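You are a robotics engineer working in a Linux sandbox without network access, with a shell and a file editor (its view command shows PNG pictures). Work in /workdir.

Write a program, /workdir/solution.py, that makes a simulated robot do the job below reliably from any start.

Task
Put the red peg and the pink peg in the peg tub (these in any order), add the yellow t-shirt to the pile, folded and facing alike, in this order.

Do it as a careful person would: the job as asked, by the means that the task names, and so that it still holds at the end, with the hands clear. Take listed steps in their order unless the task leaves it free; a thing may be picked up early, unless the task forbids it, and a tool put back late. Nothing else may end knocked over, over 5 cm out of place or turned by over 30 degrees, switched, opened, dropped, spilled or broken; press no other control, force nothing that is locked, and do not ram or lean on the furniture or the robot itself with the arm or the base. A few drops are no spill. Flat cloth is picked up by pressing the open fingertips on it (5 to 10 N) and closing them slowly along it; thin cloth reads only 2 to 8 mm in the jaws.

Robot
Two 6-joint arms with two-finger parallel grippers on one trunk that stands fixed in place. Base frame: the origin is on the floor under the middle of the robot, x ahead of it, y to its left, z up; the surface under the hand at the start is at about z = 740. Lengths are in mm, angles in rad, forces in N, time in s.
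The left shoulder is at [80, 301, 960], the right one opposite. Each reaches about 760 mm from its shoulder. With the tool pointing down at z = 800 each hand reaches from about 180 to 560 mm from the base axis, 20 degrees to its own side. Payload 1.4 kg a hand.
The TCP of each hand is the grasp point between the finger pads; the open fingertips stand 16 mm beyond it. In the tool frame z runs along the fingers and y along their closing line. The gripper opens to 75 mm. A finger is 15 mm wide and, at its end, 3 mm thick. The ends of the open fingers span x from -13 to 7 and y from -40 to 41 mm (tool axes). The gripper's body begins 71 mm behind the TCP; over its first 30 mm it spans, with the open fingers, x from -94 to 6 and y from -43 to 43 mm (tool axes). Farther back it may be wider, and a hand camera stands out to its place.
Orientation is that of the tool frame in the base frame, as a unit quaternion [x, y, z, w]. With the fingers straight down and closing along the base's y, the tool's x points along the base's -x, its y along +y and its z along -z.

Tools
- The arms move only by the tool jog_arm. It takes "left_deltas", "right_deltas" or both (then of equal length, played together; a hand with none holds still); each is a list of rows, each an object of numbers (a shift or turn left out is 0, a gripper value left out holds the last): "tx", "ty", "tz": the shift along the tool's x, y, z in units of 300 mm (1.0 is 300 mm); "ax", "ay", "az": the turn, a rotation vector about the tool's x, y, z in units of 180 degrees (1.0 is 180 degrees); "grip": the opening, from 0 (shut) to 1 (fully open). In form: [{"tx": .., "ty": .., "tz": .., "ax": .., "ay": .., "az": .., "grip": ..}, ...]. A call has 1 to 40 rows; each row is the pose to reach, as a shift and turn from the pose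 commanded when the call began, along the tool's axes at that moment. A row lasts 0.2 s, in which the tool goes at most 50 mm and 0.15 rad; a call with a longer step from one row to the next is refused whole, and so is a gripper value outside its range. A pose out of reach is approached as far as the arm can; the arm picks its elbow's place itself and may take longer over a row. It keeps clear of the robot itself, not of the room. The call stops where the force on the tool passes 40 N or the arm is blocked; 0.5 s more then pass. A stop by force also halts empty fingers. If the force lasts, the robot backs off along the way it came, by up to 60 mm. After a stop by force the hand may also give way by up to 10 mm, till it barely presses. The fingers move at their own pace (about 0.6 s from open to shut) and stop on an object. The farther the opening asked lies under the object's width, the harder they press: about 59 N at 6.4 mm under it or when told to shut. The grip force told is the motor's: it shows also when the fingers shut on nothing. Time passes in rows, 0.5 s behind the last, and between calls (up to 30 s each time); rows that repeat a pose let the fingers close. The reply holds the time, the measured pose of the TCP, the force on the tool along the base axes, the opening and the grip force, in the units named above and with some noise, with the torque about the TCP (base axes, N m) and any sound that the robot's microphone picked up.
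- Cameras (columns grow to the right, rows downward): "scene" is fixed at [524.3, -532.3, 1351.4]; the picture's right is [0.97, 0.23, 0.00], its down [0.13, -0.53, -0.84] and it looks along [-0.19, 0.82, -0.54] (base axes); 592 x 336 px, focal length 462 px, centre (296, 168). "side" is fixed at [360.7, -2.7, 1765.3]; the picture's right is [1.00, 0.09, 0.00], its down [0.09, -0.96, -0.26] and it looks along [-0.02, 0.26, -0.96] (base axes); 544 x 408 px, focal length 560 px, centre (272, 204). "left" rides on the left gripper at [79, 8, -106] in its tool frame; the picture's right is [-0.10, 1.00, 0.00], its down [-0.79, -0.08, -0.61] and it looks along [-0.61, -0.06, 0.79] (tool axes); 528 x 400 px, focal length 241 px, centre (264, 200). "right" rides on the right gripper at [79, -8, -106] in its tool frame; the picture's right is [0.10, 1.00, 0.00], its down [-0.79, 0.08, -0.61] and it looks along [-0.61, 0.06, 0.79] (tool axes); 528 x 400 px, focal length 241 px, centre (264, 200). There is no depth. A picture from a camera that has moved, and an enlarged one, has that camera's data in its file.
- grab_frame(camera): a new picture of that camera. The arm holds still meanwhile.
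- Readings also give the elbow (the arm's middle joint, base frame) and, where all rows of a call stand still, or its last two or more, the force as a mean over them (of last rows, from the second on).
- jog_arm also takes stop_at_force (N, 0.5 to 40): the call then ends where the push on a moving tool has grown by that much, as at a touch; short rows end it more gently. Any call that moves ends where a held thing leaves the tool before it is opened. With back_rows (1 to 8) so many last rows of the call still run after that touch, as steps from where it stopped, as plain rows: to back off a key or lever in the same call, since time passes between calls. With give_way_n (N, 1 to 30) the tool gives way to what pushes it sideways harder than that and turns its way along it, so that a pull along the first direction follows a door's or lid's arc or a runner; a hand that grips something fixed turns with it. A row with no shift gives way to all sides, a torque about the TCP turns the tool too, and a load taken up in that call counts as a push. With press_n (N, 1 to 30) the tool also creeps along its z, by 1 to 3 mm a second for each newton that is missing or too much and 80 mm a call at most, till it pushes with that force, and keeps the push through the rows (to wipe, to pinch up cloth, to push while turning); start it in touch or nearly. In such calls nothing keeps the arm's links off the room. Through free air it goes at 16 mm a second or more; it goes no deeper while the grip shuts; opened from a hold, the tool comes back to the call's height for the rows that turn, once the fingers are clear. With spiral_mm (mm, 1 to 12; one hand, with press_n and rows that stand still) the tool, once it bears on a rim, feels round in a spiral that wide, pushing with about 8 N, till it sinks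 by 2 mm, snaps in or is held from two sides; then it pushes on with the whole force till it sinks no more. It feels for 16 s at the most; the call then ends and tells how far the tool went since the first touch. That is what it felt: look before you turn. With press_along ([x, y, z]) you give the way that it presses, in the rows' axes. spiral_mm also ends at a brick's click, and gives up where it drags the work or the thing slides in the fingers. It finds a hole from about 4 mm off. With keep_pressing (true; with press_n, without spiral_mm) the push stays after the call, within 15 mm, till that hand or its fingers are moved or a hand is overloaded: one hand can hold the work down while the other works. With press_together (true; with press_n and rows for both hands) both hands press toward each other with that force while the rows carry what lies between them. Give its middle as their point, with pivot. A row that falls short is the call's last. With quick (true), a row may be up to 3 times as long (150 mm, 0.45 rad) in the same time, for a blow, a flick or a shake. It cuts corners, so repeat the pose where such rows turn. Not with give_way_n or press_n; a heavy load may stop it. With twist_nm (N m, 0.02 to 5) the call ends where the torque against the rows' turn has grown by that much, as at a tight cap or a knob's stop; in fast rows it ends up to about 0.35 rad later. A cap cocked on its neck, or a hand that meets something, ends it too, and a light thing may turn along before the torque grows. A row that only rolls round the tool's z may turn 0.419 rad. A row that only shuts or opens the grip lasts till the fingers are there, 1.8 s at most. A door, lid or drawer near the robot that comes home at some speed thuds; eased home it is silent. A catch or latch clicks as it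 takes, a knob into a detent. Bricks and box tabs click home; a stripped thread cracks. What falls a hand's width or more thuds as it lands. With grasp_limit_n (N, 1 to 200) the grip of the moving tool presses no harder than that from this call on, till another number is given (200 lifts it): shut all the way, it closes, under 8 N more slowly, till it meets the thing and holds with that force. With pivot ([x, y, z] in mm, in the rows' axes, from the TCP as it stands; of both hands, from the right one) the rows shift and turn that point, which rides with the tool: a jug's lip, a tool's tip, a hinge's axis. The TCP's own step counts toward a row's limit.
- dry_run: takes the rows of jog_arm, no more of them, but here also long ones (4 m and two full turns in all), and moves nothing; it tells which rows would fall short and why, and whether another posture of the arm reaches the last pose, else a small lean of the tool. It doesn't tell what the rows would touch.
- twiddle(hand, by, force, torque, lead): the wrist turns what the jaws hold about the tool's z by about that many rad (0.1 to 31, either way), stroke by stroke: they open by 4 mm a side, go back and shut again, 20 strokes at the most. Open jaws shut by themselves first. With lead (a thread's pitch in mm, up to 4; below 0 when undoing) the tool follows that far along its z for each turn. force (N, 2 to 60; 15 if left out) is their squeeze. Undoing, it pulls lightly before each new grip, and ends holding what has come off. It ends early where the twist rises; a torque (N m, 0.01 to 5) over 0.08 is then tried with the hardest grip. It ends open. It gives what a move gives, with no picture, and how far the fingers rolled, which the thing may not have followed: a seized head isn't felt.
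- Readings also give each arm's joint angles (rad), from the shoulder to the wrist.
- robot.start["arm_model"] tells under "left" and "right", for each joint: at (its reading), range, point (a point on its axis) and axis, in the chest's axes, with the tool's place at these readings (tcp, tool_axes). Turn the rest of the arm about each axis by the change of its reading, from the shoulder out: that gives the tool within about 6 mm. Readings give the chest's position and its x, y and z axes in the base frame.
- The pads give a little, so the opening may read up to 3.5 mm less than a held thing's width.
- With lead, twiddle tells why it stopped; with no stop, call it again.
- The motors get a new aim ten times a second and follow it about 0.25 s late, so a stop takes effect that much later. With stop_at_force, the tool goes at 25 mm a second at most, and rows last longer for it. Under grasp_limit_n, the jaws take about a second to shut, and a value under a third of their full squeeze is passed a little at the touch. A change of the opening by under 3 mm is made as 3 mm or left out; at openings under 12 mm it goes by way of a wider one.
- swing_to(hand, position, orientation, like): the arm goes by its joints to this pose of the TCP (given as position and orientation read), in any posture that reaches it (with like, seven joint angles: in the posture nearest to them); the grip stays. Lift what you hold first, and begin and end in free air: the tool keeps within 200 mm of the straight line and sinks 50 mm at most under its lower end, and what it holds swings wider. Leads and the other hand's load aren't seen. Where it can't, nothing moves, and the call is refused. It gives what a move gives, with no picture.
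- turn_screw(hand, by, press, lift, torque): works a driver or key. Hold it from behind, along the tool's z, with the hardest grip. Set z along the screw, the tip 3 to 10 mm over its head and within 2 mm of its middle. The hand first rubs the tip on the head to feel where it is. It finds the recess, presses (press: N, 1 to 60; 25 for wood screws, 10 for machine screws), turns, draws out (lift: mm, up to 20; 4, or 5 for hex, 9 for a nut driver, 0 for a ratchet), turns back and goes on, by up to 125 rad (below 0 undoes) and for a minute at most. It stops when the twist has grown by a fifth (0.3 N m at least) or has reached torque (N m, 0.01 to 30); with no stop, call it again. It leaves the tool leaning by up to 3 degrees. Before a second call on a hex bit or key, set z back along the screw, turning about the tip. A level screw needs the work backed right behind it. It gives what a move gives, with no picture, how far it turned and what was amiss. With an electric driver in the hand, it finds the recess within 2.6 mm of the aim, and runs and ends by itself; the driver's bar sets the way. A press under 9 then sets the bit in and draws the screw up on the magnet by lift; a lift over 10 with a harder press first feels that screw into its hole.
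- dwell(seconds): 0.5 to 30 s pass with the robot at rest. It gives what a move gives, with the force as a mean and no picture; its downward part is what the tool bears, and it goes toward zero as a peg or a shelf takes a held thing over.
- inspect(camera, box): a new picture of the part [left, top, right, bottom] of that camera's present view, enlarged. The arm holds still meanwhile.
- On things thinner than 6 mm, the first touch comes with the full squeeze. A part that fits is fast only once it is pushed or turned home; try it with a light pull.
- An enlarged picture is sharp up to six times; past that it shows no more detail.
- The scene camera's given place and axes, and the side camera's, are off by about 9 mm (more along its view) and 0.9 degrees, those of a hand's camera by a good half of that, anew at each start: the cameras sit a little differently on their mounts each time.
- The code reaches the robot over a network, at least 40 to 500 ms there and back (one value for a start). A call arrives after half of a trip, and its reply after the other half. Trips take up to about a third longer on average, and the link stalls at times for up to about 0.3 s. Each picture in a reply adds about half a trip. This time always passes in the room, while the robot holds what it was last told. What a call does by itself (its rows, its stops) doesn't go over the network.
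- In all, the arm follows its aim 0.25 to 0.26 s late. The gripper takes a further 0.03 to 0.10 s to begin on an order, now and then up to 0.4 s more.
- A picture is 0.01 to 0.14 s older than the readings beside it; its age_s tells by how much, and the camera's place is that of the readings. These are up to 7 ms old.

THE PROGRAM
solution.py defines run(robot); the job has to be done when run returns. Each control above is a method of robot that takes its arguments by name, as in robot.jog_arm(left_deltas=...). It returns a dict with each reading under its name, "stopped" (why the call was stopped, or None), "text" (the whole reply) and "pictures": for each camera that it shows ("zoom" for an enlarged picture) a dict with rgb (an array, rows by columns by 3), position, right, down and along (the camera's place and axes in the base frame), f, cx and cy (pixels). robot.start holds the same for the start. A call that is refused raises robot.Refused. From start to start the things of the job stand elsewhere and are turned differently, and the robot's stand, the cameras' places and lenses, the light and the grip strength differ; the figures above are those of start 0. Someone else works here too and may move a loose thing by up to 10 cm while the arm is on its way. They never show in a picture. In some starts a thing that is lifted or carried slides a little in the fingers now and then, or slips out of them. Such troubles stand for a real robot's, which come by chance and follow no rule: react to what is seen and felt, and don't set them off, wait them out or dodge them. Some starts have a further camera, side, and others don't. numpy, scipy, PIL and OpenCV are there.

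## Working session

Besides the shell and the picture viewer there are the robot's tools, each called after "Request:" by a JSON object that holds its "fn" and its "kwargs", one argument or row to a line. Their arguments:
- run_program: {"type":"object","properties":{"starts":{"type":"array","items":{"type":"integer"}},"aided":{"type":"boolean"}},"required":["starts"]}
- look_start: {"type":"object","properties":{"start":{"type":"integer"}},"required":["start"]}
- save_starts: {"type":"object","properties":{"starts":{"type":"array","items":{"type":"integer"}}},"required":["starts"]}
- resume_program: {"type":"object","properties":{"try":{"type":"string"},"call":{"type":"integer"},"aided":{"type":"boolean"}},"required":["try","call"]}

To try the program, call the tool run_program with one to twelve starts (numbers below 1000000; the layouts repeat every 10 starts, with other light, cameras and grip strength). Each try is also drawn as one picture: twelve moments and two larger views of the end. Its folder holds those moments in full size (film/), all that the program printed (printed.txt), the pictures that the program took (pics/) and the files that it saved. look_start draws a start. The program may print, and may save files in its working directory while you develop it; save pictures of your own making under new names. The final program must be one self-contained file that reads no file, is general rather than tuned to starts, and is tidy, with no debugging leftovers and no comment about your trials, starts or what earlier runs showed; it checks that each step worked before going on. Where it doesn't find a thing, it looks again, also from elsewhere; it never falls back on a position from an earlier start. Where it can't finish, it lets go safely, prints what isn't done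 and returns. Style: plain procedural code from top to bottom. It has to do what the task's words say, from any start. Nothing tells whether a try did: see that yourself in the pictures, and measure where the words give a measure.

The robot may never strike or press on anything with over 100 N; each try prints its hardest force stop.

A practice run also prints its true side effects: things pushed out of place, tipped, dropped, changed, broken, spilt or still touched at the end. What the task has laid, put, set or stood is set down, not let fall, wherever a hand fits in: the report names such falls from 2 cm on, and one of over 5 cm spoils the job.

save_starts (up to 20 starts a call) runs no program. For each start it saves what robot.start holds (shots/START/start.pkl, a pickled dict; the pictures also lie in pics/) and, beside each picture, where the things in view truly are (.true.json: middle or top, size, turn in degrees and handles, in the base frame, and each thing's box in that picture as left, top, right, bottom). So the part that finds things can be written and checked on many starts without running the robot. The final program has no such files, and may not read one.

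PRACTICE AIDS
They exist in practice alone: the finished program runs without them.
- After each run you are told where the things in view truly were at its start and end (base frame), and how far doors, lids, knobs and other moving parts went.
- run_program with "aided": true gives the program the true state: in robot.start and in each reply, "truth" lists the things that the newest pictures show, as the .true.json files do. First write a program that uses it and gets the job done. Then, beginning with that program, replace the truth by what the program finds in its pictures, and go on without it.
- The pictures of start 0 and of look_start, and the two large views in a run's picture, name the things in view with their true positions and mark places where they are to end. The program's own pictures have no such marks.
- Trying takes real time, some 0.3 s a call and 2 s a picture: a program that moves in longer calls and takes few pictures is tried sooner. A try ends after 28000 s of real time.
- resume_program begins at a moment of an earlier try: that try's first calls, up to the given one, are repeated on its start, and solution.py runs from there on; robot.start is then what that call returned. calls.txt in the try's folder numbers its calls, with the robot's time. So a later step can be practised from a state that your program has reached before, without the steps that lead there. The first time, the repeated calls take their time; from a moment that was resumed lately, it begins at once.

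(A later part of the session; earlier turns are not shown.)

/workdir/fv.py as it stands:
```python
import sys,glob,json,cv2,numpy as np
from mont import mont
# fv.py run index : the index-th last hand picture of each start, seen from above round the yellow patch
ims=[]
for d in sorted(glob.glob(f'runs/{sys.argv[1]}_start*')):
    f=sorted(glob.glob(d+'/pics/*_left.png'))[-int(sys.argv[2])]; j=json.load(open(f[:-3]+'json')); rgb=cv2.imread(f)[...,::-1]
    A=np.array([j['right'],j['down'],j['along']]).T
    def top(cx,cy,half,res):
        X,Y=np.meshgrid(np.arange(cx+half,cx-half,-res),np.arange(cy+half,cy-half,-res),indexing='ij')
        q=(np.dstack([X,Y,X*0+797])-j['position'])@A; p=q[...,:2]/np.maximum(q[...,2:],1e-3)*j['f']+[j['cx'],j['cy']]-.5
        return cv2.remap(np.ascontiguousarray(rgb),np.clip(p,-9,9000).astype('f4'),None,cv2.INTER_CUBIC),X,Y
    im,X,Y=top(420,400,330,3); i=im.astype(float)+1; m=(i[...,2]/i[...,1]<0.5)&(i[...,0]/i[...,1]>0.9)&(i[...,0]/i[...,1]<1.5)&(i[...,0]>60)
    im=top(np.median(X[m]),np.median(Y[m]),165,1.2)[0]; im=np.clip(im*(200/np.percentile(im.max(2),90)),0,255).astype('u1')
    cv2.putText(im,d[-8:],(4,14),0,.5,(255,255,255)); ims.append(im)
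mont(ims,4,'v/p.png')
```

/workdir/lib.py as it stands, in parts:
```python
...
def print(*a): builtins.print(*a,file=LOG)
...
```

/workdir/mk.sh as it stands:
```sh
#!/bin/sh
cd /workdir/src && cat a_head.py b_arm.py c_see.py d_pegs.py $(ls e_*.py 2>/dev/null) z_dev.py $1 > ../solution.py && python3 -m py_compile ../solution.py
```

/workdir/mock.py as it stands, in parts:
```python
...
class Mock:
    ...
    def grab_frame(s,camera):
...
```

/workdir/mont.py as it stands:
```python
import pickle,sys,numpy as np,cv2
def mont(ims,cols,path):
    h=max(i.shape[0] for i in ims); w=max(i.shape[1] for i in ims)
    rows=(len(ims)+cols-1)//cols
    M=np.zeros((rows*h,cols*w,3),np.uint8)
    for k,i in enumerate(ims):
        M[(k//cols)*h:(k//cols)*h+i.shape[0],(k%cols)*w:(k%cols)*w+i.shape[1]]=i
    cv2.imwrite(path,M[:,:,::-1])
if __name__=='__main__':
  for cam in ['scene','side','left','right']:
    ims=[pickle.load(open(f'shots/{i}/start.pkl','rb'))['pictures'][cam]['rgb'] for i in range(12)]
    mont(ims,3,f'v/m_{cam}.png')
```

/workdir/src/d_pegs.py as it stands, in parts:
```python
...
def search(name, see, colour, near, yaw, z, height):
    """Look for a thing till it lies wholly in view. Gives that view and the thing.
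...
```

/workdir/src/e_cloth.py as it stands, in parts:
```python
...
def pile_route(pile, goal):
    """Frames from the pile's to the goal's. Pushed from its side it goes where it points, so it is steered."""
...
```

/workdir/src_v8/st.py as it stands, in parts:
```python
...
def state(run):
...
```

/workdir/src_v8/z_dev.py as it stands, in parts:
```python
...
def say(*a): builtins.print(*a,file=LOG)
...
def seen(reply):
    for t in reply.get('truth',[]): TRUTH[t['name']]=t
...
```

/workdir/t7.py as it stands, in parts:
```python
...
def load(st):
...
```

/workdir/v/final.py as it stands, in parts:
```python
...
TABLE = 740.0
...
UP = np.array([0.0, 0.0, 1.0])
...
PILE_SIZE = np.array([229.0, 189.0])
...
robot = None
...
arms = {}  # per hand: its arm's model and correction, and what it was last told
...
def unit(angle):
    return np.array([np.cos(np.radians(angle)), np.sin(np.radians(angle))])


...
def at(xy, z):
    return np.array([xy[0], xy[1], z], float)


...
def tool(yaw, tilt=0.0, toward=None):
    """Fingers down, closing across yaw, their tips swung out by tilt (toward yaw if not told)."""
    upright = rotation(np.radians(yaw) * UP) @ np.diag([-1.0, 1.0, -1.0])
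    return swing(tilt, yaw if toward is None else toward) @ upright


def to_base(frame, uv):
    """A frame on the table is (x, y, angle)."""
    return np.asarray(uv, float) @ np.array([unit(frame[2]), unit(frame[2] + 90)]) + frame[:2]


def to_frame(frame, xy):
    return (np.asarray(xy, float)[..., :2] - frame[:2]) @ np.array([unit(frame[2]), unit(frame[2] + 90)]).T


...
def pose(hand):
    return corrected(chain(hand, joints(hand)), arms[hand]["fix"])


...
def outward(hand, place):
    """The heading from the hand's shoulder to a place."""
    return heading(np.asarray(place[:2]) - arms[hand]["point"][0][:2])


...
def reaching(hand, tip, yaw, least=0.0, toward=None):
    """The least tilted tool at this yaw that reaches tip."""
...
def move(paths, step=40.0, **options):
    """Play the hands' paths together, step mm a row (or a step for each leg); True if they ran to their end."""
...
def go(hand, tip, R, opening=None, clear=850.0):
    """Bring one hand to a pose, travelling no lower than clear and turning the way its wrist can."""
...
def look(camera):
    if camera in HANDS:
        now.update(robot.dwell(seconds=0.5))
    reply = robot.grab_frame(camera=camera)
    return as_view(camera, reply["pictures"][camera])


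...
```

```bash
cd /workdir && cat > an7.py <<'EOF'
import glob,re,sys,numpy as np
np.set_printoptions(suppress=True,linewidth=200)
for r in sys.argv[1:]:
    for d in sorted(glob.glob(f'runs/{r}_start*')):
        try: log=open(d+'/log.txt').read()
        except: continue
        def T(n):
            m=re.findall(r'^TELL '+n+r' (\S+) neck \[(.*?)\] centre \[(.*?)\] corners (\[\[.*?\]\])',log,re.M)
            if not m: return None
            m=m[-1]; return float(m[0]),np.array(m[1].split(),float),np.array(m[2].split(),float),np.array(eval(m[3]))
        a,b=T('pressed'),T('end')
        g=lambda n:np.array([float(a) for a in re.search('^'+n+r' \[(.*?)\]',log,re.M).group(1).split()])
        if a is None or b is None: continue
        p,h=g('pile'),g('home')
        print(d[5:],'dist',round(h[1]-p[1]),'turn',round(h[2]-p[2]),'top',a[0],b[0],'c',a[2],'->',b[2],'d',b[2]-a[2],'neck d',b[1]-a[1],'v-range',a[3][:,1].min(),a[3][:,1].max(),'->',b[3][:,1].min(),b[3][:,1].max())
EOF
python3 an7.py 031 032 038 044 046; cat runs/049_start205/pics/*left.json | tail -1 | head -c 800; ls runs/049_start205/pics | tail -5
```

```text
031_start50 dist 203 turn -8 top 817.0 817.0 c [-6.  7.] -> [-6. 18.] d [ 0. 11.] neck d [ 0. 10.] v-range -96 99 -> -85 104
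031_start51 dist 331 turn -25 top 817.0 817.0 c [-12.   6.] -> [-12.  20.] d [ 0. 14.] neck d [ 1. 14.] v-range -96 101 -> -82 115
031_start52 dist 217 turn 2 top 817.0 818.0 c [-18.  -4.] -> [-20.   4.] d [-2.  8.] neck d [0. 5.] v-range -112 97 -> -100 103
031_start53 dist 257 turn 6 top 814.0 813.0 c [-13.   0.] -> [-13.   8.] d [0. 8.] neck d [0. 4.] v-range -90 86 -> -84 98
031_start54 dist 238 turn 3 top 822.0 822.0 c [-9.  6.] -> [-8. 16.] d [ 1. 10.] neck d [ 0. 10.] v-range -86 105 -> -76 114
031_start55 dist 249 turn -7 top 819.0 819.0 c [-13.  -2.] -> [-14.   8.] d [-1. 10.] neck d [ 0. 10.] v-range -101 97 -> -91 107
031_start56 dist 260 turn -10 top 816.0 816.0 c [-15.  -2.] -> [-16.  -0.] d [-1.  2.] neck d [-1.  3.] v-range -103 99 -> -100 101
031_start57 dist 246 turn 9 top 812.0 812.0 c [-15.   2.] -> [-15.  14.] d [ 0. 12.] neck d [ 1. 11.] v-range -101 100 -> -88 111
031_start58 dist 252 turn 15 top 825.0 825.0 c [-27.  22.] -> [-28.  35.] d [-1. 13.] neck d [-1. 11.] v-range -84 113 -> -70 118
031_start59 dist 191 turn 6 top 817.0 817.0 c [-4.  1.] -> [-4.  6.] d [0. 5.] neck d [0. 3.] v-range -98 100 -> -95 102
031_start60 dist 204 turn -3 top 815.0 815.0 c [-16.   2.] -> [-16.  11.] d [0. 9.] neck d [1. 3.] v-range -97 101 -> -83 106
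031_start61 dist 321 turn -15 top 815.0 816.0 c [-18.  10.] -> [-18.  24.] d [ 0. 14.] neck d [-1. 12.] v-range -88 103 -> -77 115
032_start62 dist 230 turn 5 top 816.0 816.0 c [-11.  -3.] -> [-10.  -2.] d [1. 1.] neck d [2. 1.] v-range -105 90 -> -105 91
032_start63 dist 238 turn 8 top 816.0 816.0 c [-14. -10.] -> [-15.  -9.] d [-1.  1.] neck d [0. 0.] v-range -116 92 -> -112 92
032_start64 dist 230 turn 7 top 812.0 812.0 c [-10.   2.] -> [-9. 11.] d [1. 9.] neck d [1. 8.] v-range -95 96 -> -86 102
032_start65 dist 234 turn -3 top 814.0 814.0 c [-7. -1.] -> [-8.  4.] d [-1.  5.] neck d [0. 5.] v-range -106 99 -> -98 102
032_start66 dist 278 turn -4 top 815.0 815.0 c [-13.   3.] -> [-13.  14.] d [ 0. 11.] neck d [ 1. 11.] v-range -92 93 -> -78 105
032_start67 dist 252 turn 6 top 814.0 814.0 c [-8. -1.] -> [-8.  5.] d [0. 6.] neck d [0. 4.] v-range -103 92 -> -95 96
032_start68 dist 260 turn 15 top 811.0 811.0 c [-12. -16.] -> [-12. -15.] d [0. 1.] neck d [1. 1.] v-range -124 86 -> -120 87
032_start69 dist 211 turn 7 top 816.0 816.0 c [-13. -11.] -> [-14.  -9.] d [-1.  2.] neck d [ 0. -1.] v-range -117 82 -> -113 81
032_start70 dist 201 turn 1 top 816.0 816.0 c [-16.   3.] -> [-16.  15.] d [ 0. 12.] neck d [ 1. 10.] v-range -93 93 -> -86 102
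032_start71 dist 307 turn -16 top 815.0 815.0 c [-9. -9.] -> [-9. -7.] d [0. 2.] neck d [2. 2.] v-range -112 92 -> -110 89
032_start76 dist 290 turn -2 top 814.0 814.0 c [-22.  -6.] -> [-22.  -6.] d [0. 0.] neck d [1. 1.] v-range -111 85 -> -111 87
032_start78 dist 277 turn 13 top 815.0 815.0 c [-11.  -4.] -> [-11.  -4.] d [0. 0.] neck d [0. 2.] v-range -103 94 -> -101 95
038_start80 dist 212 turn -3 top 817.0 816.0 c [ -7. -25.] -> [ -8. -25.] d [-1.  0.] neck d [ 0. -1.] v-range -131 74 -> -128 74
038_start81 dist 314 turn -18 top 820.0 820.0 c [5. 1.] -> [ 8. 10.] d [3. 9.] neck d [2. 7.] v-range -106 87 -> -98 93
038_start82 dist 231 turn 0 top 814.0 814.0 c [-14.   1.] -> [-15.   4.] d [-1.  3.] neck d [0. 2.] v-range -98 84 -> -92 86
038_start83 dist 249 turn 6 top 815.0 815.0 c [-8. -2.] -> [-8.  3.] d [0. 5.] neck d [0. 1.] v-range -100 89 -> -98 91
038_start84 dist 248 turn 1 top 816.0 816.0 c [-8. -5.] -> [-7.  5.] d [ 1. 10.] neck d [ 1. 10.] v-range -102 90 -> -90 100
038_start85 dist 241 turn -8 top 815.0 815.0 c [-1. -2.] -> [-1.  5.] d [0. 7.] neck d [1. 7.] v-range -103 87 -> -98 94
038_start86 dist 273 turn -12 top 814.0 814.0 c [-6.  1.] -> [-4. 12.] d [ 2. 11.] neck d [ 2. 10.] v-range -91 85 -> -81 94
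038_start87 dist 238 turn 1 top 813.0 813.0 c [-7. -3.] -> [-9. -2.] d [-2.  1.] neck d [-1. -2.] v-range -100 87 -> -101 86
038_start88 dist 271 turn 8 top 817.0 817.0 c [ -3. -11.] -> [-2. -8.] d [1. 3.] neck d [2. 3.] v-range -117 88 -> -113 91
038_start89 dist 185 turn 2 top 813.0 813.0 c [ 2. -1.] -> [2. 3.] d [0. 4.] neck d [ 1. -1.] v-range -101 91 -> -95 92
038_start98 dist 270 turn 7 top 816.0 816.0 c [-11.  -1.] -> [-11.   9.] d [ 0. 10.] neck d [1. 8.] v-range -102 87 -> -88 94
038_start99 dist 190 turn 3 top 813.0 813.0 c [-7. -3.] -> [-9. -4.] d [-2. -1.] neck d [-2.  1.] v-range -103 91 -> -103 91
044_start100 dist 196 turn -6 top 814.0 815.0 c [-12.  -5.] -> [-13.   1.] d [-1.  6.] neck d [-1.  5.] v-range -109 85 -> -100 90
044_start101 dist 310 turn -20 top 819.0 819.0 c [-5. -2.] -> [-4.  9.] d [ 1. 11.] neck d [ 1. 11.] v-range -93 93 -> -83 102
044_start102 dist 213 turn -2 top 818.0 818.0 c [-9. -4.] -> [-10.   1.] d [-1.  5.] neck d [1. 2.] v-range -101 84 -> -98 88
044_start103 dist 248 turn 2 top 815.0 815.0 c [-4.  4.] -> [-2.  9.] d [2. 5.] neck d [1. 3.] v-range -102 91 -> -98 94
044_start104 dist 234 turn -1 top 818.0 818.0 c [-16.   0.] -> [-17.   8.] d [-1.  8.] neck d [-1.  4.] v-range -89 87 -> -83 91
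044_start105 dist 241 turn -4 top 816.0 816.0 c [-17. -10.] -> [-16.  -9.] d [1. 1.] neck d [1. 0.] v-range -114 87 -> -111 87
044_start106 dist 272 turn -8 top 816.0 817.0 c [-15. -12.] -> [-15.  -7.] d [0. 5.] neck d [0. 3.] v-range -116 88 -> -110 91
044_start107 dist 238 turn -2 top 816.0 816.0 c [ -9. -11.] -> [-9. -6.] d [0. 5.] neck d [1. 5.] v-range -97 78 -> -97 82
044_start108 dist 264 turn 8 top 812.0 812.0 c [-13.  -8.] -> [-13.  -7.] d [0. 1.] neck d [0. 3.] v-range -113 83 -> -109 85
044_start109 dist 185 turn -2 top 817.0 817.0 c [-12.  -0.] -> [-12.   7.] d [0. 7.] neck d [0. 5.] v-range -95 88 -> -86 94
044_start110 dist 199 turn -9 top 813.0 813.0 c [-7. -5.] -> [-8.  1.] d [-1.  6.] neck d [0. 4.] v-range -99 87 -> -92 90
044_start112 dist 223 turn 0 top 812.0 812.0 c [-16.  -9.] -> [-16.  -9.] d [0. 0.] neck d [1. 0.] v-range -107 78 -> -106 79
046_start124 dist 237 turn -4 top 817.0 817.0 c [-8. -3.] -> [-6.  6.] d [2. 9.] neck d [1. 7.] v-range -97 94 -> -88 101
046_start140 dist 200 turn -8 top 815.0 815.0 c [ 3. -2.] -> [3. 4.] d [0. 6.] neck d [1. 4.] v-range -96 92 -> -90 95
046_start142 dist 217 turn -1 top 811.0 811.0 c [-5.  7.] -> [-5. 15.] d [0. 8.] neck d [1. 5.] v-range -80 88 -> -71 94
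046_start145 dist 253 turn -7 top 816.0 816.0 c [-7. -1.] -> [-8.  6.] d [-1.  7.] neck d [0. 2.] v-range -100 98 -> -90 100
046_start146 dist 273 turn -11 top 815.0 815.0 c [-10.  -4.] -> [-10.  14.] d [ 0. 18.] neck d [ 0. 17.] v-range -105 89 -> -85 107
046_start147 dist 246 turn 2 top 812.0 811.0 c [-17.   0.] -> [-18.  11.] d [-1. 11.] neck d [1. 9.] v-range -102 92 -> -91 102
046_start148 dist 271 turn 10 top 814.0 814.0 c [-11.  -1.] -> [-10.   7.] d [1. 8.] neck d [1. 6.] v-range -90 92 -> -82 99
{"position": [211.2, 459.8, 1056.7], "right": [0.0855, 0.996, 0.0238], "down": [0.784, -0.082, 0.6153], "along": [0.6148, -0.0339, -0.788], "f": 241.4, "cx": 264.0, "cy": 200.0, "age_s": 0.03}{"position": [235.6, 298.5, 1099.5], "right": [0.3513, 0.9355, 0.0387], "down": [0.6262, -0.2655, 0.7331], "along": [0.6961, -0.2333, -0.679], "f": 241.4, "cx": 264.0, "cy": 200.0, "age_s": 0.032}{"position": [434.9, 297.2, 1106.7], "right": [0.9643, -0.0924, 0.248], "down": [-0.2299, -0.7566, 0.612], "along": [0.1311, -0.6472, -0.751], "f": 241.4, "cx": 264.0, "cy": 200.0, "age_s": 0.031}{"position": [421.5, 304.4, 945.8], "right": [-0.0873, 0.9956, 0.0331], "down": [0.5044, 0.0156, 0.8633], "along": [0.859, 0.0922, -0.5036], "f": 241.4, "cx": 264.0, "cy": 200.0, "age_s": 0.044}{"position": [355.2, 1192_left.png
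219_left.json
219_left.png
227_left.json
227_left.png
```

```bash
cd /workdir && for r in 033 034 035 036 037; do d=$(ls -d runs/${r}_*); echo "=== $d"; grep -E "^TELL|^    \[" $d/log.txt | cut -c1-260; done 2>/dev/null | head -80
```

```text
=== runs/033_start40
TELL pressed 822.0 neck [107.  15.] centre [-5.  0.] corners [[-87, -84], [82, -103], [100, 94], [-113, 70]] ends [[95, 23], [97, -39], [32, 45], [18, 80]] 0.27
TELL [ 0 14] 823.0 neck [107.  16.] centre [-5.  0.] corners [[-88, -83], [83, -102], [100, 95], [-113, 70]] ends [[95, 23], [97, -38], [32, 45], [18, 82]] 0.27
TELL [14  0] 822.0 neck [108.  17.] centre [-5.  0.] corners [[-88, -82], [83, -102], [100, 95], [-112, 70]] ends [[96, 23], [97, -38], [33, 45], [18, 82]] 0.27
TELL [  0 -14] 822.0 neck [107.  14.] centre [-5. -1.] corners [[-90, -86], [83, -106], [100, 93], [-112, 70]] ends [[96, 23], [97, -41], [33, 44], [18, 81]] 0.27
=== runs/034_start70
TELL start 816.0 neck [96. 11.] centre [-16.   3.] corners [[-106, -84], [80, -93], [87, 93], [-128, 84]] ends [[80, 26], [88, -29], [27, 56], [4, 83]] 0.28
    [('yellow t-shirt', [405.0, 258.0, 793.0], None), ('folded blue t-shirt', [421.0, 255.0, 771.0], -89.0), ('folded white t-shirt', [419.0, 259.0, 750.0], -90.0)]
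TELL dwell 816.0 neck [96. 11.] centre [-16.   3.] corners [[-106, -84], [80, -93], [87, 93], [-128, 84]] ends [[80, 26], [88, -29], [27, 56], [4, 83]] 0.28
    [('yellow t-shirt', [405.0, 258.0, 793.0], None), ('folded blue t-shirt', [421.0, 255.0, 771.0], -89.0), ('folded white t-shirt', [419.0, 259.0, 750.0], -90.0)]
TELL down 816.0 neck [96. 11.] centre [-16.   3.] corners [[-106, -84], [80, -93], [87, 93], [-128, 84]] ends [[80, 26], [88, -29], [27, 56], [4, 83]] 0.28
    [('yellow t-shirt', [405.0, 258.0, 793.0], None), ('folded blue t-shirt', [421.0, 255.0, 771.0], -89.0), ('folded white t-shirt', [419.0, 259.0, 750.0], -90.0)]
TELL touch 816.0 neck [96. 11.] centre [-16.   3.] corners [[-106, -84], [80, -93], [87, 93], [-128, 84]] ends [[80, 26], [88, -29], [27, 56], [4, 83]] 0.28
    [('yellow t-shirt', [405.0, 258.0, 793.0], None), ('folded blue t-shirt', [421.0, 255.0, 771.0], -89.0), ('folded white t-shirt', [419.0, 259.0, 750.0], -90.0)]
TELL part3 816.0 neck [96. 14.] centre [-16.   6.] corners [[-106, -80], [81, -92], [87, 95], [-127, 88]] ends [[80, 28], [88, -27], [28, 58], [4, 86]] 0.28
    [('yellow t-shirt', [400.0, 288.0, 793.0], None), ('folded blue t-shirt', [417.0, 286.0, 771.0], -75.0), ('folded white t-shirt', [417.0, 292.0, 750.0], -78.0)]
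TELL part6 816.0 neck [96. 16.] centre [-16.   9.] corners [[-108, -77], [79, -90], [89, 97], [-125, 92]] ends [[80, 30], [87, -25], [28, 61], [5, 89]] 0.28
    [('yellow t-shirt', [384.0, 346.0, 793.0], None), ('folded blue t-shirt', [402.0, 343.0, 771.0], -69.0), ('folded white t-shirt', [401.0, 342.0, 750.0], -71.0)]
TELL part9 816.0 neck [95. 20.] centre [-17.  12.] corners [[-108, -75], [79, -86], [87, 100], [-127, 93]] ends [[79, 34], [87, -21], [26, 63], [4, 91]] 0.28
    [('yellow t-shirt', [367.0, 413.0, 793.0], None), ('folded blue t-shirt', [386.0, 406.0, 771.0], -75.0), ('folded white t-shirt', [386.0, 407.0, 750.0], -77.0)]
TELL part11 816.0 neck [96. 22.] centre [-16.  14.] corners [[-108, -73], [80, -84], [87, 102], [-127, 95]] ends [[80, 35], [88, -20], [28, 66], [4, 94]] 0.28
    [('yellow t-shirt', [365.0, 459.0, 793.0], None), ('folded blue t-shirt', [382.0, 446.0, 771.0], -85.0), ('folded white t-shirt', [384.0, 445.0, 750.0], -87.0)]
TELL off 816.0 neck [96. 21.] centre [-16.  14.] corners [[-109, -72], [79, -85], [88, 102], [-126, 97]] ends [[80, 35], [87, -20], [28, 66], [5, 94]] 0.27
    [('yellow t-shirt', [366.0, 460.0, 793.0], None), ('folded blue t-shirt', [383.0, 447.0, 771.0], -85.0), ('folded white t-shirt', [384.0, 445.0, 750.0], -87.0)]
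=== runs/035_start70
TELL start 816.0 neck [96. 11.] centre [-16.   3.] corners [[-106, -84], [80, -93], [87, 93], [-128, 84]] ends [[80, 26], [88, -29], [27, 56], [4, 83]] 0.28
    [('yellow t-shirt', [405.0, 258.0, 793.0], None), ('folded blue t-shirt', [421.0, 255.0, 771.0], -89.0), ('folded white t-shirt', [419.0, 259.0, 750.0], -90.0)]
TELL down 816.0 neck [96. 11.] centre [-16.   3.] corners [[-106, -84], [80, -93], [87, 93], [-128, 84]] ends [[80, 26], [88, -29], [27, 56], [4, 83]] 0.28
    [('yellow t-shirt', [405.0, 258.0, 793.0], None), ('folded blue t-shirt', [421.0, 255.0, 771.0], -89.0), ('folded white t-shirt', [419.0, 259.0, 750.0], -90.0)]
TELL touch 816.0 neck [96. 11.] centre [-16.   3.] corners [[-106, -84], [80, -93], [87, 93], [-128, 84]] ends [[80, 26], [88, -29], [27, 56], [4, 83]] 0.28
    [('yellow t-shirt', [405.0, 258.0, 793.0], None), ('folded blue t-shirt', [421.0, 255.0, 771.0], -89.0), ('folded white t-shirt', [419.0, 259.0, 750.0], -90.0)]
TELL part4 816.0 neck [97. 16.] centre [-15.   9.] corners [[-107, -77], [80, -90], [89, 96], [-125, 91]] ends [[81, 30], [88, -25], [29, 61], [6, 88]] 0.28
    [('yellow t-shirt', [397.0, 311.0, 793.0], None), ('folded blue t-shirt', [414.0, 308.0, 771.0], -70.0), ('folded white t-shirt', [414.0, 308.0, 750.0], -74.0)]
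TELL part7 816.0 neck [97. 18.] centre [-15.  12.] corners [[-106, -74], [90, -76], [90, 99], [-125, 95]] ends [[81, 33], [88, -22], [29, 64], [6, 92]] 0.28
    [('yellow t-shirt', [379.0, 373.0, 793.0], None), ('folded blue t-shirt', [397.0, 367.0, 771.0], -69.0), ('folded white t-shirt', [397.0, 365.0, 750.0], -72.0)]
TELL off 816.0 neck [97. 18.] centre [-15.  12.] corners [[-106, -74], [90, -76], [90, 99], [-125, 95]] ends [[81, 33], [88, -22], [29, 64], [6, 92]] 0.28
    [('yellow t-shirt', [379.0, 373.0, 793.0], None), ('folded blue t-shirt', [397.0, 367.0, 771.0], -69.0), ('folded white t-shirt', [396.0, 365.0, 750.0], -72.0)]
=== runs/036_start70
TELL start 816.0 neck [96. 11.] centre [-16.   3.] corners [[-106, -84], [80, -93], [87, 93], [-128, 84]] ends [[80, 26], [88, -29], [27, 56], [4, 83]] 0.28
    [('yellow t-shirt', [405.0, 258.0, 793.0], None), ('folded blue t-shirt', [421.0, 255.0, 771.0], -89.0), ('folded white t-shirt', [419.0, 259.0, 750.0], -90.0)]
TELL down 816.0 neck [96. 11.] centre [-16.   3.] corners [[-106, -84], [80, -93], [87, 93], [-128, 84]] ends [[80, 26], [88, -29], [27, 56], [4, 83]] 0.28
    [('yellow t-shirt', [405.0, 258.0, 793.0], None), ('folded blue t-shirt', [421.0, 255.0, 771.0], -89.0), ('folded white t-shirt', [419.0, 259.0, 750.0], -90.0)]
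TELL touch 816.0 neck [96. 11.] centre [-16.   3.] corners [[-106, -84], [80, -93], [87, 93], [-128, 84]] ends [[80, 26], [88, -29], [27, 56], [4, 83]] 0.28
    [('yellow t-shirt', [405.0, 258.0, 793.0], None), ('folded blue t-shirt', [421.0, 255.0, 771.0], -89.0), ('folded white t-shirt', [419.0, 259.0, 750.0], -90.0)]
TELL part11 816.0 neck [96. 20.] centre [-16.  11.] corners [[-107, -75], [81, -87], [86, 101], [-127, 92]] ends [[80, 33], [87, -22], [27, 64], [4, 91]] 0.28
    [('yellow t-shirt', [366.0, 458.0, 793.0], None), ('folded blue t-shirt', [383.0, 448.0, 771.0], -87.0), ('folded white t-shirt', [385.0, 437.0, 750.0], -91.0)]
TELL off 816.0 neck [96. 19.] centre [-15.  11.] corners [[-107, -75], [80, -88], [87, 100], [-126, 92]] ends [[80, 32], [88, -23], [27, 63], [4, 90]] 0.28
    [('yellow t-shirt', [367.0, 459.0, 793.0], None), ('folded blue t-shirt', [383.0, 449.0, 771.0], -87.0), ('folded white t-shirt', [386.0, 438.0, 750.0], -92.0)]
=== runs/037_start68
TELL held 828.0 neck [103. -33.] centre [ -7. -22.] corners [[-93, -100], [85, -88], [96, 63], [-108, 45]] ends [[102, 3], [68, -56], [27, 21], [23, 50]] 0.22
TELL opened 831.0 neck [104. -33.] centre [ -6. -21.] corners [[-96, -92], [85, -88], [96, 65], [-109, 45]] ends [[102, 3], [69, -56], [28, 22], [24, 52]] 0.22
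TELL combed 828.0 neck [103. -33.] centre [ -7. -23.] corners [[-89, -115], [84, -88], [95, 65], [-110, 45]] ends [[101, 3], [68, -57], [27, 22], [23, 52]] 0.23
TELL out 831.0 neck [103. -34.] centre [ -7. -23.] corners [[-90, -115], [85, -89], [96, 65], [-110, 45]] ends [[102, 3], [68, -57], [27, 22], [23, 52]] 0.23
TELL away 831.0 neck [104. -34.] centre [ -6. -23.] corners [[-89, -116], [85, -89], [97, 64], [-109, 44]] ends [[103, 2], [69, -57], [28, 21], [24, 51]] 0.23
TELL tilted 826.0 neck [104. -34.] centre [ -6. -25.] corners [[-92, -118], [86, -89], [97, 64], [-109, 44]] ends [[103, 2], [67, -57], [28, 21], [24, 51]] 0.24
TELL opened 828.0 neck [104. -34.] centre [ -6. -24.] corners [[-84, -124], [87, -89], [97, 64], [-109, 44]] ends [[103, 2], [68, -56], [28, 21], [24, 51]] 0.24
TELL combed 824.0 neck [105. -33.] centre [ -5. -27.] corners [[-88, -125], [113, -68], [97, 65], [-109, 43]] ends [[103, 2], [71, -65], [28, 21], [24, 51]] 0.25
TELL out 821.0 neck [105. -33.] centre [ -5. -28.] corners [[-90, -125], [86, -113], [97, 65], [-109, 43]] ends [[103, 2], [72, -73], [28, 21], [24, 51]] 0.26
TELL away 821.0 neck [105. -33.] centre [ -5. -28.] corners [[-90, -125], [86, -113], [97, 65], [-109, 43]] ends [[103, 2], [72, -73], [28, 21], [24, 51]] 0.26
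```

```bash
cd /workdir && python3 - <<'EOF'
import pickle,glob
f=sorted(glob.glob('runs/046_start146/view*.pkl'))[-1]
v=pickle.load(open(f,'rb'))
for k,t in v['truth'].items():
    if 'shirt' in k: print(k,t)
EOF
```

```text
yellow t-shirt {'name': 'yellow t-shirt', 'centre': [356.0, 551.0, 793.0], 'corners': [[264.0, 456.0, 795.0], [461.0, 457.0, 794.0], [462.0, 641.0, 795.0], [248.0, 634.0, 794.0]], 'top_z': 815.0, 'own_corners': [[441.0, 564.0, 783.0], [452.0, 517.0, 791.0], [399.0, 601.0, 804.0], [390.0, 622.0, 808.0]], 'lies_open': 0.29, 'neck': [473.0, 544.0, 783.0]}
folded blue t-shirt {'name': 'folded blue t-shirt', 'centre': [366.0, 537.0, 771.0], 'size': [189.0, 229.0, 21.0], 'yaw': -92.0, 'tilt': 0, 'foot_top_z': [761.0, 782.0]}
folded white t-shirt {'name': 'folded white t-shirt', 'centre': [366.0, 523.0, 750.0], 'size': [189.0, 229.0, 21.0], 'yaw': -95.0, 'tilt': 0, 'foot_top_z': [738.0, 762.0]}
```

```bash
cd /workdir && for r in 038_start81 044_start100 045_start* 046_start140 049_start200; do for d in runs/$r; do echo "== $d"; grep -nE "ALLOWANCE =|TRAIL =|HEM_INSET =|HEM_SKEW =|FOLDED_LENGTH =|FOLD_LINE =|SEAM_LINE =|^V *=|du=|dv=" $d/solution.py | cut -c1-220; break; done; done; diff <(sed -n '/def lay_on_pile/,/def add_to_pile/p' runs/044_start100/solution.py) <(sed -n '/def lay_on_pile/,/def add_to_pile/p' solution.py)
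```

```text
== runs/038_start81
827:V = dict(sweep=4, push=9, comb=dict(left=(0, 24), right=(0, 24)), hem_in=14, du=dict(left=15, right=12), dv=dict(left=-4, right=9), trail=dict(left=118, right=124), seam_line=101, pats=(-88, -45, 30), skew=7, far_u=1
971:FOLD_LINE = {1: 89.0, -1: -160.0}
== runs/044_start100
839:V = dict(sweep=4, push=9, comb=dict(left=(0, 24), right=(0, 24)), hem_in=14, du=dict(left=12, right=9), dv=dict(left=-4, right=9), trail=dict(left=118, right=124), seam_line=101, pats=(-88, -45, 30), skew=7, far_u=17
983:FOLDED_LENGTH = 233.0
984:FOLD_LINE = {1: 89.0, -1: -160.0}
== runs/045_start120
998:FOLD_LINE = {1: 89.0, -1: -160.0}
999:SEAM_LINE = 101.0
1002:FOLDED_LENGTH = 233.0
1003:HEM_INSET = 14.0
1004:HEM_SKEW = 7.0
1148:TRAIL = {"left": 120.0, "right": 127.0}
1149:ALLOWANCE = {"left": (14.0, -2.0), "right": (11.0, 13.0)}
== runs/046_start140
1009:FOLD_LINE = {1: 89.0, -1: -160.0}
1010:SEAM_LINE = 101.0
1013:FOLDED_LENGTH = 233.0
1014:HEM_INSET = 14.0
1015:HEM_SKEW = 7.0
1163:TRAIL = {"left": 120.0, "right": 127.0}
1164:ALLOWANCE = {"left": (14.0, -2.0), "right": (11.0, 13.0)}
== runs/049_start200
1013:FOLD_LINE = {1: 89.0, -1: -160.0}
1014:SEAM_LINE = 101.0
1017:FOLDED_LENGTH = 233.0
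1018:HEM_INSET = 14.0
1019:HEM_SKEW = 7.0
1163:TRAIL = {"left": 118.0, "right": 125.0}
1164:ALLOWANCE = {"left": (14.0, -4.0), "right": (11.0, 11.0)}
3,7d2
<     say("holds", holds)  #dev
<     tools = {"right": ((47, 34, 47), (40, 44, 56), (26, 60, 70), (16, 72, 74), (12, 76, 74), (8, 76, 74),
<                        (4, 72, 74), (0, 68, 74), (-4, 60, 74), (-6, 56, 74)),
<              "left": ((-30, 14, -30), (-30, 14, -30), (-30, 18, -30), (-30, 22, -20), (-30, 22, -15), (-28, 18, -15),
<                       (-24, 10, -15), (-20, 4, -15), (-16, 0, -15), (-14, 0, -15))}
10,12c5,7
<         trail = V["trail"][hand]
<         route = [(-60, 184 + v), (36, 231 + v), (trail, 236 + v), (trail + 4, 196 + v)]
<         route += [(PILE_SIZE[1] / 2 + V["dv"][hand] - past, max(height + 18, 16)) for past, height in over_fold(PILE_SIZE[1] + v, 24)[4:]]
---
>         along, fold = np.array([u - length / 2, PILE_SIZE[1] / 2]) + ALLOWANCE[hand]
>         route = [(-60, 184 + v), (36, 231 + v), (TRAIL[hand], 236 + v), (TRAIL[hand] + 4, 196 + v)]
>         route += [(fold - past, max(height + 18, 16)) for past, height in over_fold(PILE_SIZE[1] + v, 24)[4:]]
14,15c9,11
<         places += [at(to_base(pile, (u - length / 2 + V["du"][hand], across)), PILE_TOP + height) for across, height in route]
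<         paths[hand] = [(p, reaching(hand, p, pile[2] + yaw, tilt, toward), None) for p, (yaw, tilt, toward) in zip(places, tools[hand])]
---
>         places += [at(to_base(pile, (along, across)), PILE_TOP + height) for across, height in route]
>         paths[hand] = [(p, reaching(hand, p, pile[2] + yaw, tilt, toward), None)
>                        for p, (yaw, tilt, toward) in zip(places, LAYING_TOOLS[hand])]
27,29c23,25
<         tip = tip + at(unit(pile[2] - 90 + V["comb"][hand][0]) * V["comb"][hand][1], 0)
<         move({hand: [(None, None, 22.0), (None, None, None), (tip, None, None), (tip + onward * 25 + UP * 8, None, None),
<                      (at(tip + onward * 110, 870), tool(0, 25, 60), None)]}, step=(40, 40, 10, 14, 40))
---
>         path = [(None, None, 22.0), (None, None, None), (tip + onward * 24, None, None),
>                 (tip + onward * 49 + UP * 8, None, None), (at(tip + onward * 134, 870), tool(0, 25, 60), None)]
>         move({hand: path}, step=(40, 40, 10, 14, 40))
36c32
<     places = [at(to_base(pile, (u, -42)), PILE_TOP + 8) for u in V["pats"]]
---
>     places = [at(to_base(pile, (u, -42)), PILE_TOP + 8) for u in (-88, -45, 30)]
45,46c41,42
< def lies_neatly(pile):
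<     """Whether the shirt's edges lie within 25 mm of the pile's."""
---
> def misfit_on_pile(pile):
>     """How far the shirt's edges lie from the pile's at most."""
50c46
<         return False
---
>         raise Failed("it is not seen there")
52,53c48
<     say("placed", edges.T.round().ravel())  #dev
<     return np.abs(edges).max() < 25
---
>     return np.abs(edges).max()
```

```bash
cd /workdir && python3 fv.py 045 1 && cp v/p.png v/p45.png; python3 - <<'EOF'
import glob,re,numpy as np
for r in ('038','044','046'):
    for d in sorted(glob.glob(f'runs/{r}_start*')):
        log=open(d+'/log.txt').read()
        print(d[5:],re.findall(r'^placed.*',log,re.M),re.findall(r'^TELL pressed.*corners (\[\[.*?\]\])',log,re.M))
EOF
```

```text
038_start80 ['placed [  1.  -1. -22. -21.]'] ['[[-89, -131], [106, -109], [86, 74], [-119, 57]]']
038_start81 ['placed [20.  5. -4. -7.]'] ['[[-89, -85], [81, -106], [114, 87], [-98, 76]]']
038_start82 ['placed [-1. -7. -0. -6.]'] ['[[-100, -98], [99, -84], [95, 84], [-124, 81]]']
038_start83 ['placed [ -1. -10.   0.  -8.]'] ['[[-88, -100], [96, -84], [96, 89], [-117, 71]]']
038_start84 ['placed [ 6. -6. -9. -7.]'] ['[[-99, -102], [100, -96], [92, 90], [-113, 77]]']
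038_start85 ['placed [16.  0. -3. -5.]'] ['[[-90, -91], [82, -103], [106, 87], [-105, 74]]']
038_start86 ['placed [ 8. -7.  6. -9.]'] ['[[-90, -88], [97, -91], [100, 85], [-110, 76]]']
038_start87 ['placed [ 6. -5. -5. -9.]'] ['[[-99, -94], [92, -100], [95, 87], [-116, 72]]']
038_start88 ['placed [ 10.   0. -11.  -9.]'] ['[[-85, -117], [96, -107], [92, 88], [-112, 57]]']
038_start89 ['placed [17.  3. -6. -6.]'] ['[[-72, -101], [110, -87], [104, 91], [-106, 80]]']
038_start98 ['placed [ 1. -7. -2. -9.]'] ['[[-94, -102], [84, -96], [99, 87], [-122, 77]]']
038_start99 ['placed [ 5. -3. -4. -8.]'] ['[[-91, -103], [95, -82], [99, 91], [-116, 68]]']
044_start100 ['placed [ -2.  -5. -13. -12.]'] ['[[-94, -109], [99, -92], [98, 85], [-123, 75]]']
044_start101 ['placed [14. -7. -3. -5.]'] ['[[-92, -87], [93, -93], [98, 93], [-105, 63]]']
044_start102 ['placed [  6.  -4.  -6. -10.]'] ['[[-92, -94], [79, -101], [96, 84], [-117, 75]]']
044_start103 ['placed [11.  3.  3. -3.]'] ['[[-102, -73], [81, -102], [101, 91], [-108, 87]]']
044_start104 ['placed [ -3. -13.   3.  -7.]'] ['[[-101, -89], [84, -89], [93, 87], [-126, 73]]']
044_start105 ['placed [  0. -14. -10. -12.]'] ['[[-95, -114], [74, -106], [85, 87], [-123, 65]]']
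044_start106 ['placed [ -2. -12. -20. -12.]'] ['[[-91, -116], [95, -97], [82, 88], [-122, 68]]']
044_start107 ['placed [  5.  -4. -14. -18.]'] ['[[-97, -97], [117, -68], [100, 78], [-115, 67]]']
044_start108 ['placed [ -1. -11.  -9. -11.]'] ['[[-96, -113], [94, -87], [95, 83], [-123, 72]]']
044_start109 ['placed [  2. -10.   0. -10.]'] ['[[-97, -95], [91, -80], [95, 88], [-113, 74]]']
044_start110 ['placed [  5.  -5.  -5. -10.]'] ['[[-96, -99], [88, -97], [102, 87], [-117, 66]]']
044_start112 ['placed [ -5. -10.  -7. -13.]'] ['[[-107, -107], [91, -87], [98, 78], [-125, 69]]']
046_start124 ['placed [ 5. -8.  0. -5.]'] ['[[-98, -97], [84, -96], [94, 94], [-109, 71]]']
046_start140 ['placed [17.  3. -3. -7.]'] ['[[-92, -96], [96, -94], [109, 92], [-95, 77]]']
046_start141 [] []
046_start142 ['placed [ 8.  1. 11. -3.]'] ['[[-101, -80], [96, -76], [106, 88], [-112, 84]]']
046_start145 ['placed [ 7. -5. -5.  2.]'] ['[[-98, -100], [97, -92], [96, 98], [-109, 80]]']
046_start146 ['placed [-2. -8. -4. -7.]'] ['[[-97, -105], [99, -94], [92, 89], [-122, 73]]']
046_start147 ['placed [-4. -8. -2. -5.]'] ['[[-101, -102], [96, -78], [92, 92], [-121, 80]]']
046_start148 ['placed [ 4. -8. -4. -6.]'] ['[[-97, -90], [97, -88], [91, 92], [-118, 77]]']
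```

View /workdir/v/p45.png

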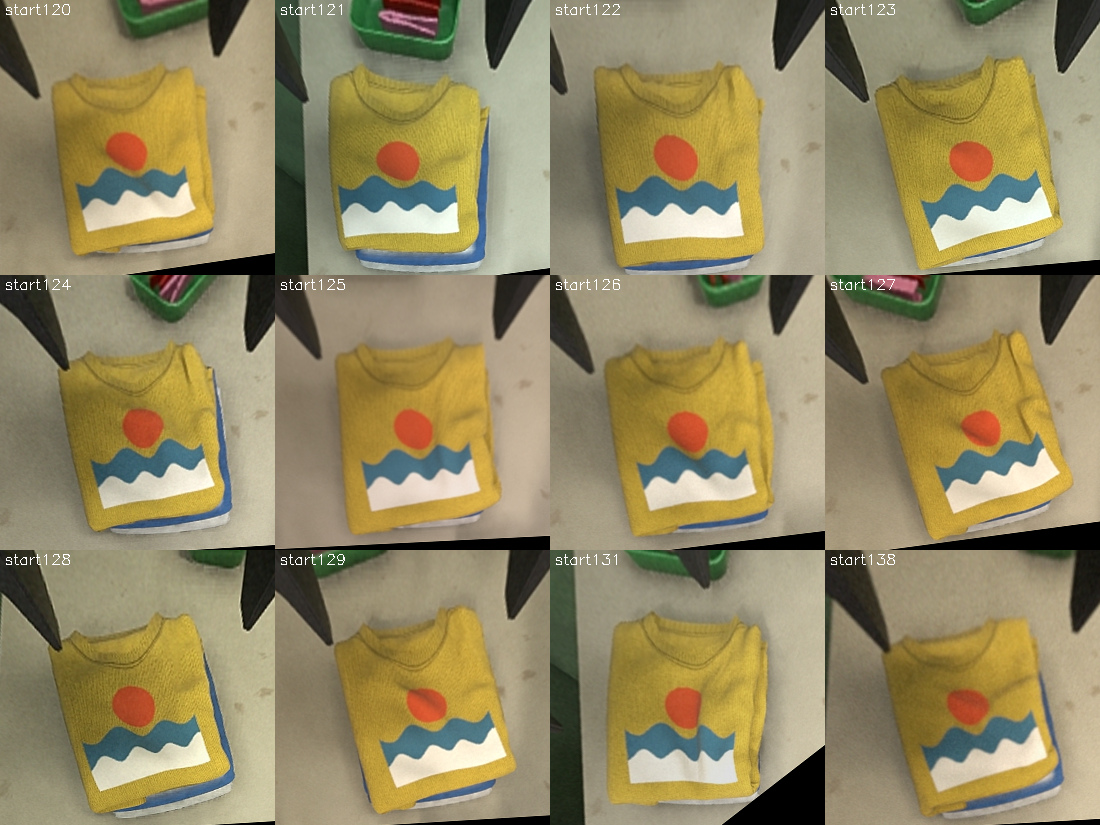

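```bash
cd /workdir && tail -32 runs/046_start146/log.txt | cut -c1-220; tail -22 runs/046_start146/calls.txt; cat src/st.py | head -14
```

```text
  leave_on_pile:1252 t=300.4 r=1269 |l [489 220 801] e[-6 -4  1] F[-7  5  2] w4.8 
  leave_on_pile:1255 t=303.8 r=1298 |l [521  94 878] e[1 2 8] F[10 -6  1] w21.8 
  rest:394 t=306.6 r=1301 |l [270 364 934] e[0 4 4] F[8 2 2] w21.8 
TELL laid 823.0 neck [108.  -4.] centre [-9. -4.] corners [[-87, -103], [100, -92], [92, 94], [-122, 72]] ends [[74, 13], [88, -33], [31, 48], [20, 70]] 0.28
  go:376 t=310.5 r=1306 |r [330 212 855] e[-1  1 -5] F[-6 -7  4] w0.0 
  press_flat:1265 t=313.9 r=1330 |r [327 211 851] e[-4  0  6] F[ 3  3 -4] w0.0 
  press_flat:1265 t=317.4 r=1354 |r [373 215 848] e[ 0 -4  3] F[ 2  3 -3] w0.0 
  press_flat:1265 t=321.2 r=1376 |r [447 232 853] e[ 1 -1  8] F[ 4  4 -3] w0.0 
  press_flat:1267 t=323.3 r=1379 |r [446  75 884] e[-1  2  4] F[-2  0 -5] w40.0 
  rest:394 t=326.5 r=1383 |r [ 267 -360  931] e[-3  0  1] F[7 0 2] w40.0 
TELL pressed 815.0 neck [107.  -6.] centre [-10.  -4.] corners [[-97, -105], [99, -94], [92, 89], [-122, 73]] ends [[73, 12], [87, -34], [31, 47], [20, 69]] 0.28
  go:376 t=329.6 r=1388 |l [ 368  315 1024] e[-1  1  4] F[-8  2 -7] w75.0 
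  view040_left
placed [-2. -8. -4. -7.]
The yellow t-shirt's edges are seen within 8 mm of the pile's.
  rest:394 t=334.1 r=1393 |l [269 362 933] e[-1  2  3] F[7 1 3] w75.0 
  go:376 t=337.9 r=1397 |r [450  59 857] e[ 0  1 -3] F[-10  -7  -2] w40.0 
  view041_right
sideview
  rest:394 t=343.1 r=1404 |r [ 271 -361  932] e[ 1 -1  2] F[-3  2 -3] w40.0 
  go:376 t=346.7 r=1407 |l [433 141 853] e[ 0 -2  3] F[ 1 -1  3] w75.0 
  push_pile:1196 t=349.4 r=1412 |l [433 140 743] e[ 0 -2  3] F[ 3 -3  9] w74.9 
  push_pile:1199 t=357.6 r=1504 |l [349 444 761] e[ 5 -4  7] F[ 7 -3  0] w75.0 
  push_pile:1202 t=359.8 r=1512 |l [344 421 871] e[0 1 6] F[-1 -2 -5] w75.0 
search pile 0 [344. 542.]
  go:376 t=363.4 r=1516 |l [ 282  519 1014] e[0 2 4] F[-7 -6 -6] w75.0 
  view042_left
moved [344.  541.5   0.  219.  184. ] [358.5 547.    0.  230.  195. ]
final
  rest:394 t=366.4 r=1520 |l [266 361 935] e[-4  1  5] F[7 3 2] w75.0 |r [ 270 -362  934] e[ 1 -2  4] F[-3  1 -2] w40.0 
Done.
TELL end 815.0 neck [107.  11.] centre [-10.  14.] corners [[-99, -85], [98, -77], [92, 107], [-121, 93]] ends [[74, 30], [87, -17], [31, 65], [21, 86]] 0.29
168 317.4 s jog_arm
169 321.2 s jog_arm
170 323.3 s jog_arm
171 326.5 s jog_arm
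172 326.5 s grab_frame
173 329.6 s jog_arm
174 330.6 s dwell
175 330.7 s grab_frame
176 334.1 s jog_arm
177 337.9 s jog_arm
178 339.0 s dwell
179 339.1 s grab_frame
180 343.1 s jog_arm
181 346.7 s jog_arm
182 349.4 s jog_arm
183 357.6 s jog_arm
184 359.8 s jog_arm
185 363.4 s jog_arm
186 364.4 s dwell
187 364.5 s grab_frame
188 366.4 s jog_arm
189 366.5 s grab_frame
import glob
def state(run):
    set_up_arms()
    d=f'/workdir/runs/{run}'; import re
    log=open(d+'/log.txt').read()
    vs=[pickle.load(open(f,'rb')) for f in sorted(glob.glob(d+'/view*.pkl'))]
    vs=[dict(v,**v['raw']) for v in vs]; k=len(re.findall(r'view\d+_',log[:log.index('calibration')]))
    frame=np.array([float(a) for a in re.search(r'^calibration \[.*?\] \[(.*?)\]',log,re.M).group(1).split()])
    calibrate({'left':vs[k-10:k-5],'right':vs[k-5:k]},frame)
    for h in HANDS:
        aim_at_reading(h); arms[h]['sent']=command(h,joints(h),np.zeros(6),np.zeros(3)); arms[h]['opening']=float(np.clip(now[h+'_grip_width'],0,75))
    g=lambda n:np.array([float(a) for a in re.search('^'+n+r' \[(.*?)\]',log,re.M).group(1).split()])
    return g('pile'),g('home')
```

```bash
cd /workdir/src && cat > x14.py <<'EOF'
def allp(n):
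    seen(robot.grab_frame(camera='scene')); w=TRUTH['folded white t-shirt']; b=TRUTH['folded blue t-shirt']; y=TRUTH['yellow t-shirt']
    f=np.array([*b['centre'][:2],b['yaw']+90])
    say('ALL',n,'blue',b['centre'],b['yaw'],b['foot_top_z'],'white rel',to_frame(f,w['centre']).round(),w['yaw']-b['yaw'],w['foot_top_z'],'yellow rel',to_frame(f,y['centre']).round(),'neck',to_frame(f,y['neck']).round(),to_frame(f,y['corners']).round().astype(int).tolist(),y['top_z'])
def push2(pile,goal,step=13,tilt=-11,lift=11,parts=((1,4),(4,7),(7,11)),opening=75.0):
    s = np.sign(goal[1] - pile[1])
    def pusher(frame, gap, z, push=0.0):
        tip = at(to_base(frame, (0, -s * (PILE_SIZE[1] / 2 + gap))), z)
        yaw = np.clip(frame[2] - s * 90, outward("left", tip) - 122, outward("left", tip) + 112)
        return tip, tool(yaw, tilt), None, -UP * push
    go("left", *pusher(pile, 34, 850)[:2], opening, clear=870)
    move({"left": [pusher(pile, 34, TABLE + 25), pusher(pile, 34, TABLE + 3), pusher(pile, 34, TABLE, 7)]}, step=(20, 7, 3))
    low = np.clip(pose("left")[0][2], TABLE - 5, TABLE + 10) + lift
    route=[pusher(frame, -1, low) for frame in pile_route(pile, goal)]
    move({"left": [pusher(pile, 34, low),route[0]]}, step=[6, 7]); allp('touch')
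    for a,b in parts:
        move({"left": route[a:b]}, step=step); allp(f'part{b}')
        look('left')
    tip = arms["left"]["aim"][0] + at(unit(goal[2] - s * 90) * 28, 4)
    move({"left": [(tip, None, None), (at(tip, 865), reaching("left", at(tip, 865), goal[2] - s * 85), None)]}, step=(10, 30))
    allp('off')
def main():
    pile,home=state('046_start146'); say('pile',pile,home); allp('start')
    push2(pile,home)
EOF
cd .. && ./mk.sh "st.py x14.py" && echo ok
```

```text
ok
```

Request:
{"fn": "resume_program", "kwargs": {
  "try": "046_start146",
  "call": 180,
  "aided": true
}}

```text
start 146: the program ran to its end; ended at 366 s after 19 calls; force stops 0; side effects: none; picture: runs/050_start146/film.png
truly, at the start (base frame, mm): red peg middle [276.0, 341.0, 748.0], turned -11.0 degrees; peg tub middle [609.0, 493.0, 757.0], turned -164.0 degrees; pink peg middle [375.0, 341.0, 748.0], turned 0.0 degrees; yellow t-shirt middle [441.0, 150.0, 742.0], its own corners (two of the hem, then the upper outer ends) [[210.0, -17.0, 742.0], [210.0, 316.0, 742.0], [556.0, 402.0, 743.0], [556.0, -103.0, 743.0]], the middle of its top edge [644.0, 150.0, 742.0], 100% lying open; folded blue t-shirt middle [351.0, 541.0, 771.0], turned -90.0 degrees; folded white t-shirt middle [349.0, 543.0, 750.0], turned -93.0 degrees; side panel middle [287.0, -245.0, 768.0], turned -90.0 degrees; side panel middle [235.0, -245.0, 768.0], turned -90.0 degrees; green roof middle [375.0, -241.0, 750.0], turned -90.0 degrees
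truly, at the end (base frame, mm): red peg middle [603.0, 509.0, 752.0], turned 16.0 degrees; peg tub middle [610.0, 493.0, 757.0], turned -164.0 degrees; pink peg middle [608.0, 486.0, 753.0], turned 16.0 degrees; yellow t-shirt middle [360.0, 553.0, 793.0], its own corners (two of the hem, then the upper outer ends) [[445.0, 566.0, 783.0], [456.0, 519.0, 791.0], [403.0, 603.0, 804.0], [394.0, 624.0, 808.0]], the middle of its top edge [477.0, 546.0, 783.0], 28% lying open; folded blue t-shirt middle [372.0, 535.0, 771.0], turned -93.0 degrees; folded white t-shirt middle [374.0, 515.0, 750.0], turned -99.0 degrees; long bench middle [245.0, -400.0, 749.0], turned -90.0 degrees; side panel middle [287.0, -245.0, 768.0], turned -90.0 degrees; side panel middle [235.0, -245.0, 768.0], turned -90.0 degrees; long bench middle [245.0, -515.0, 749.0], turned -90.0 degrees; green roof middle [375.0, -241.0, 750.0], turned -90.0 degrees; floor board middle [498.0, -345.0, 779.0], turned -90.0 degrees; driver seat middle [245.0, -610.0, 757.0], turned -90.0 degrees; windscreen frame middle [245.0, -665.0, 768.0], turned -90.0 degrees; leaflet middle [643.0, -510.0, 873.0], turned -90.0 degrees
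```

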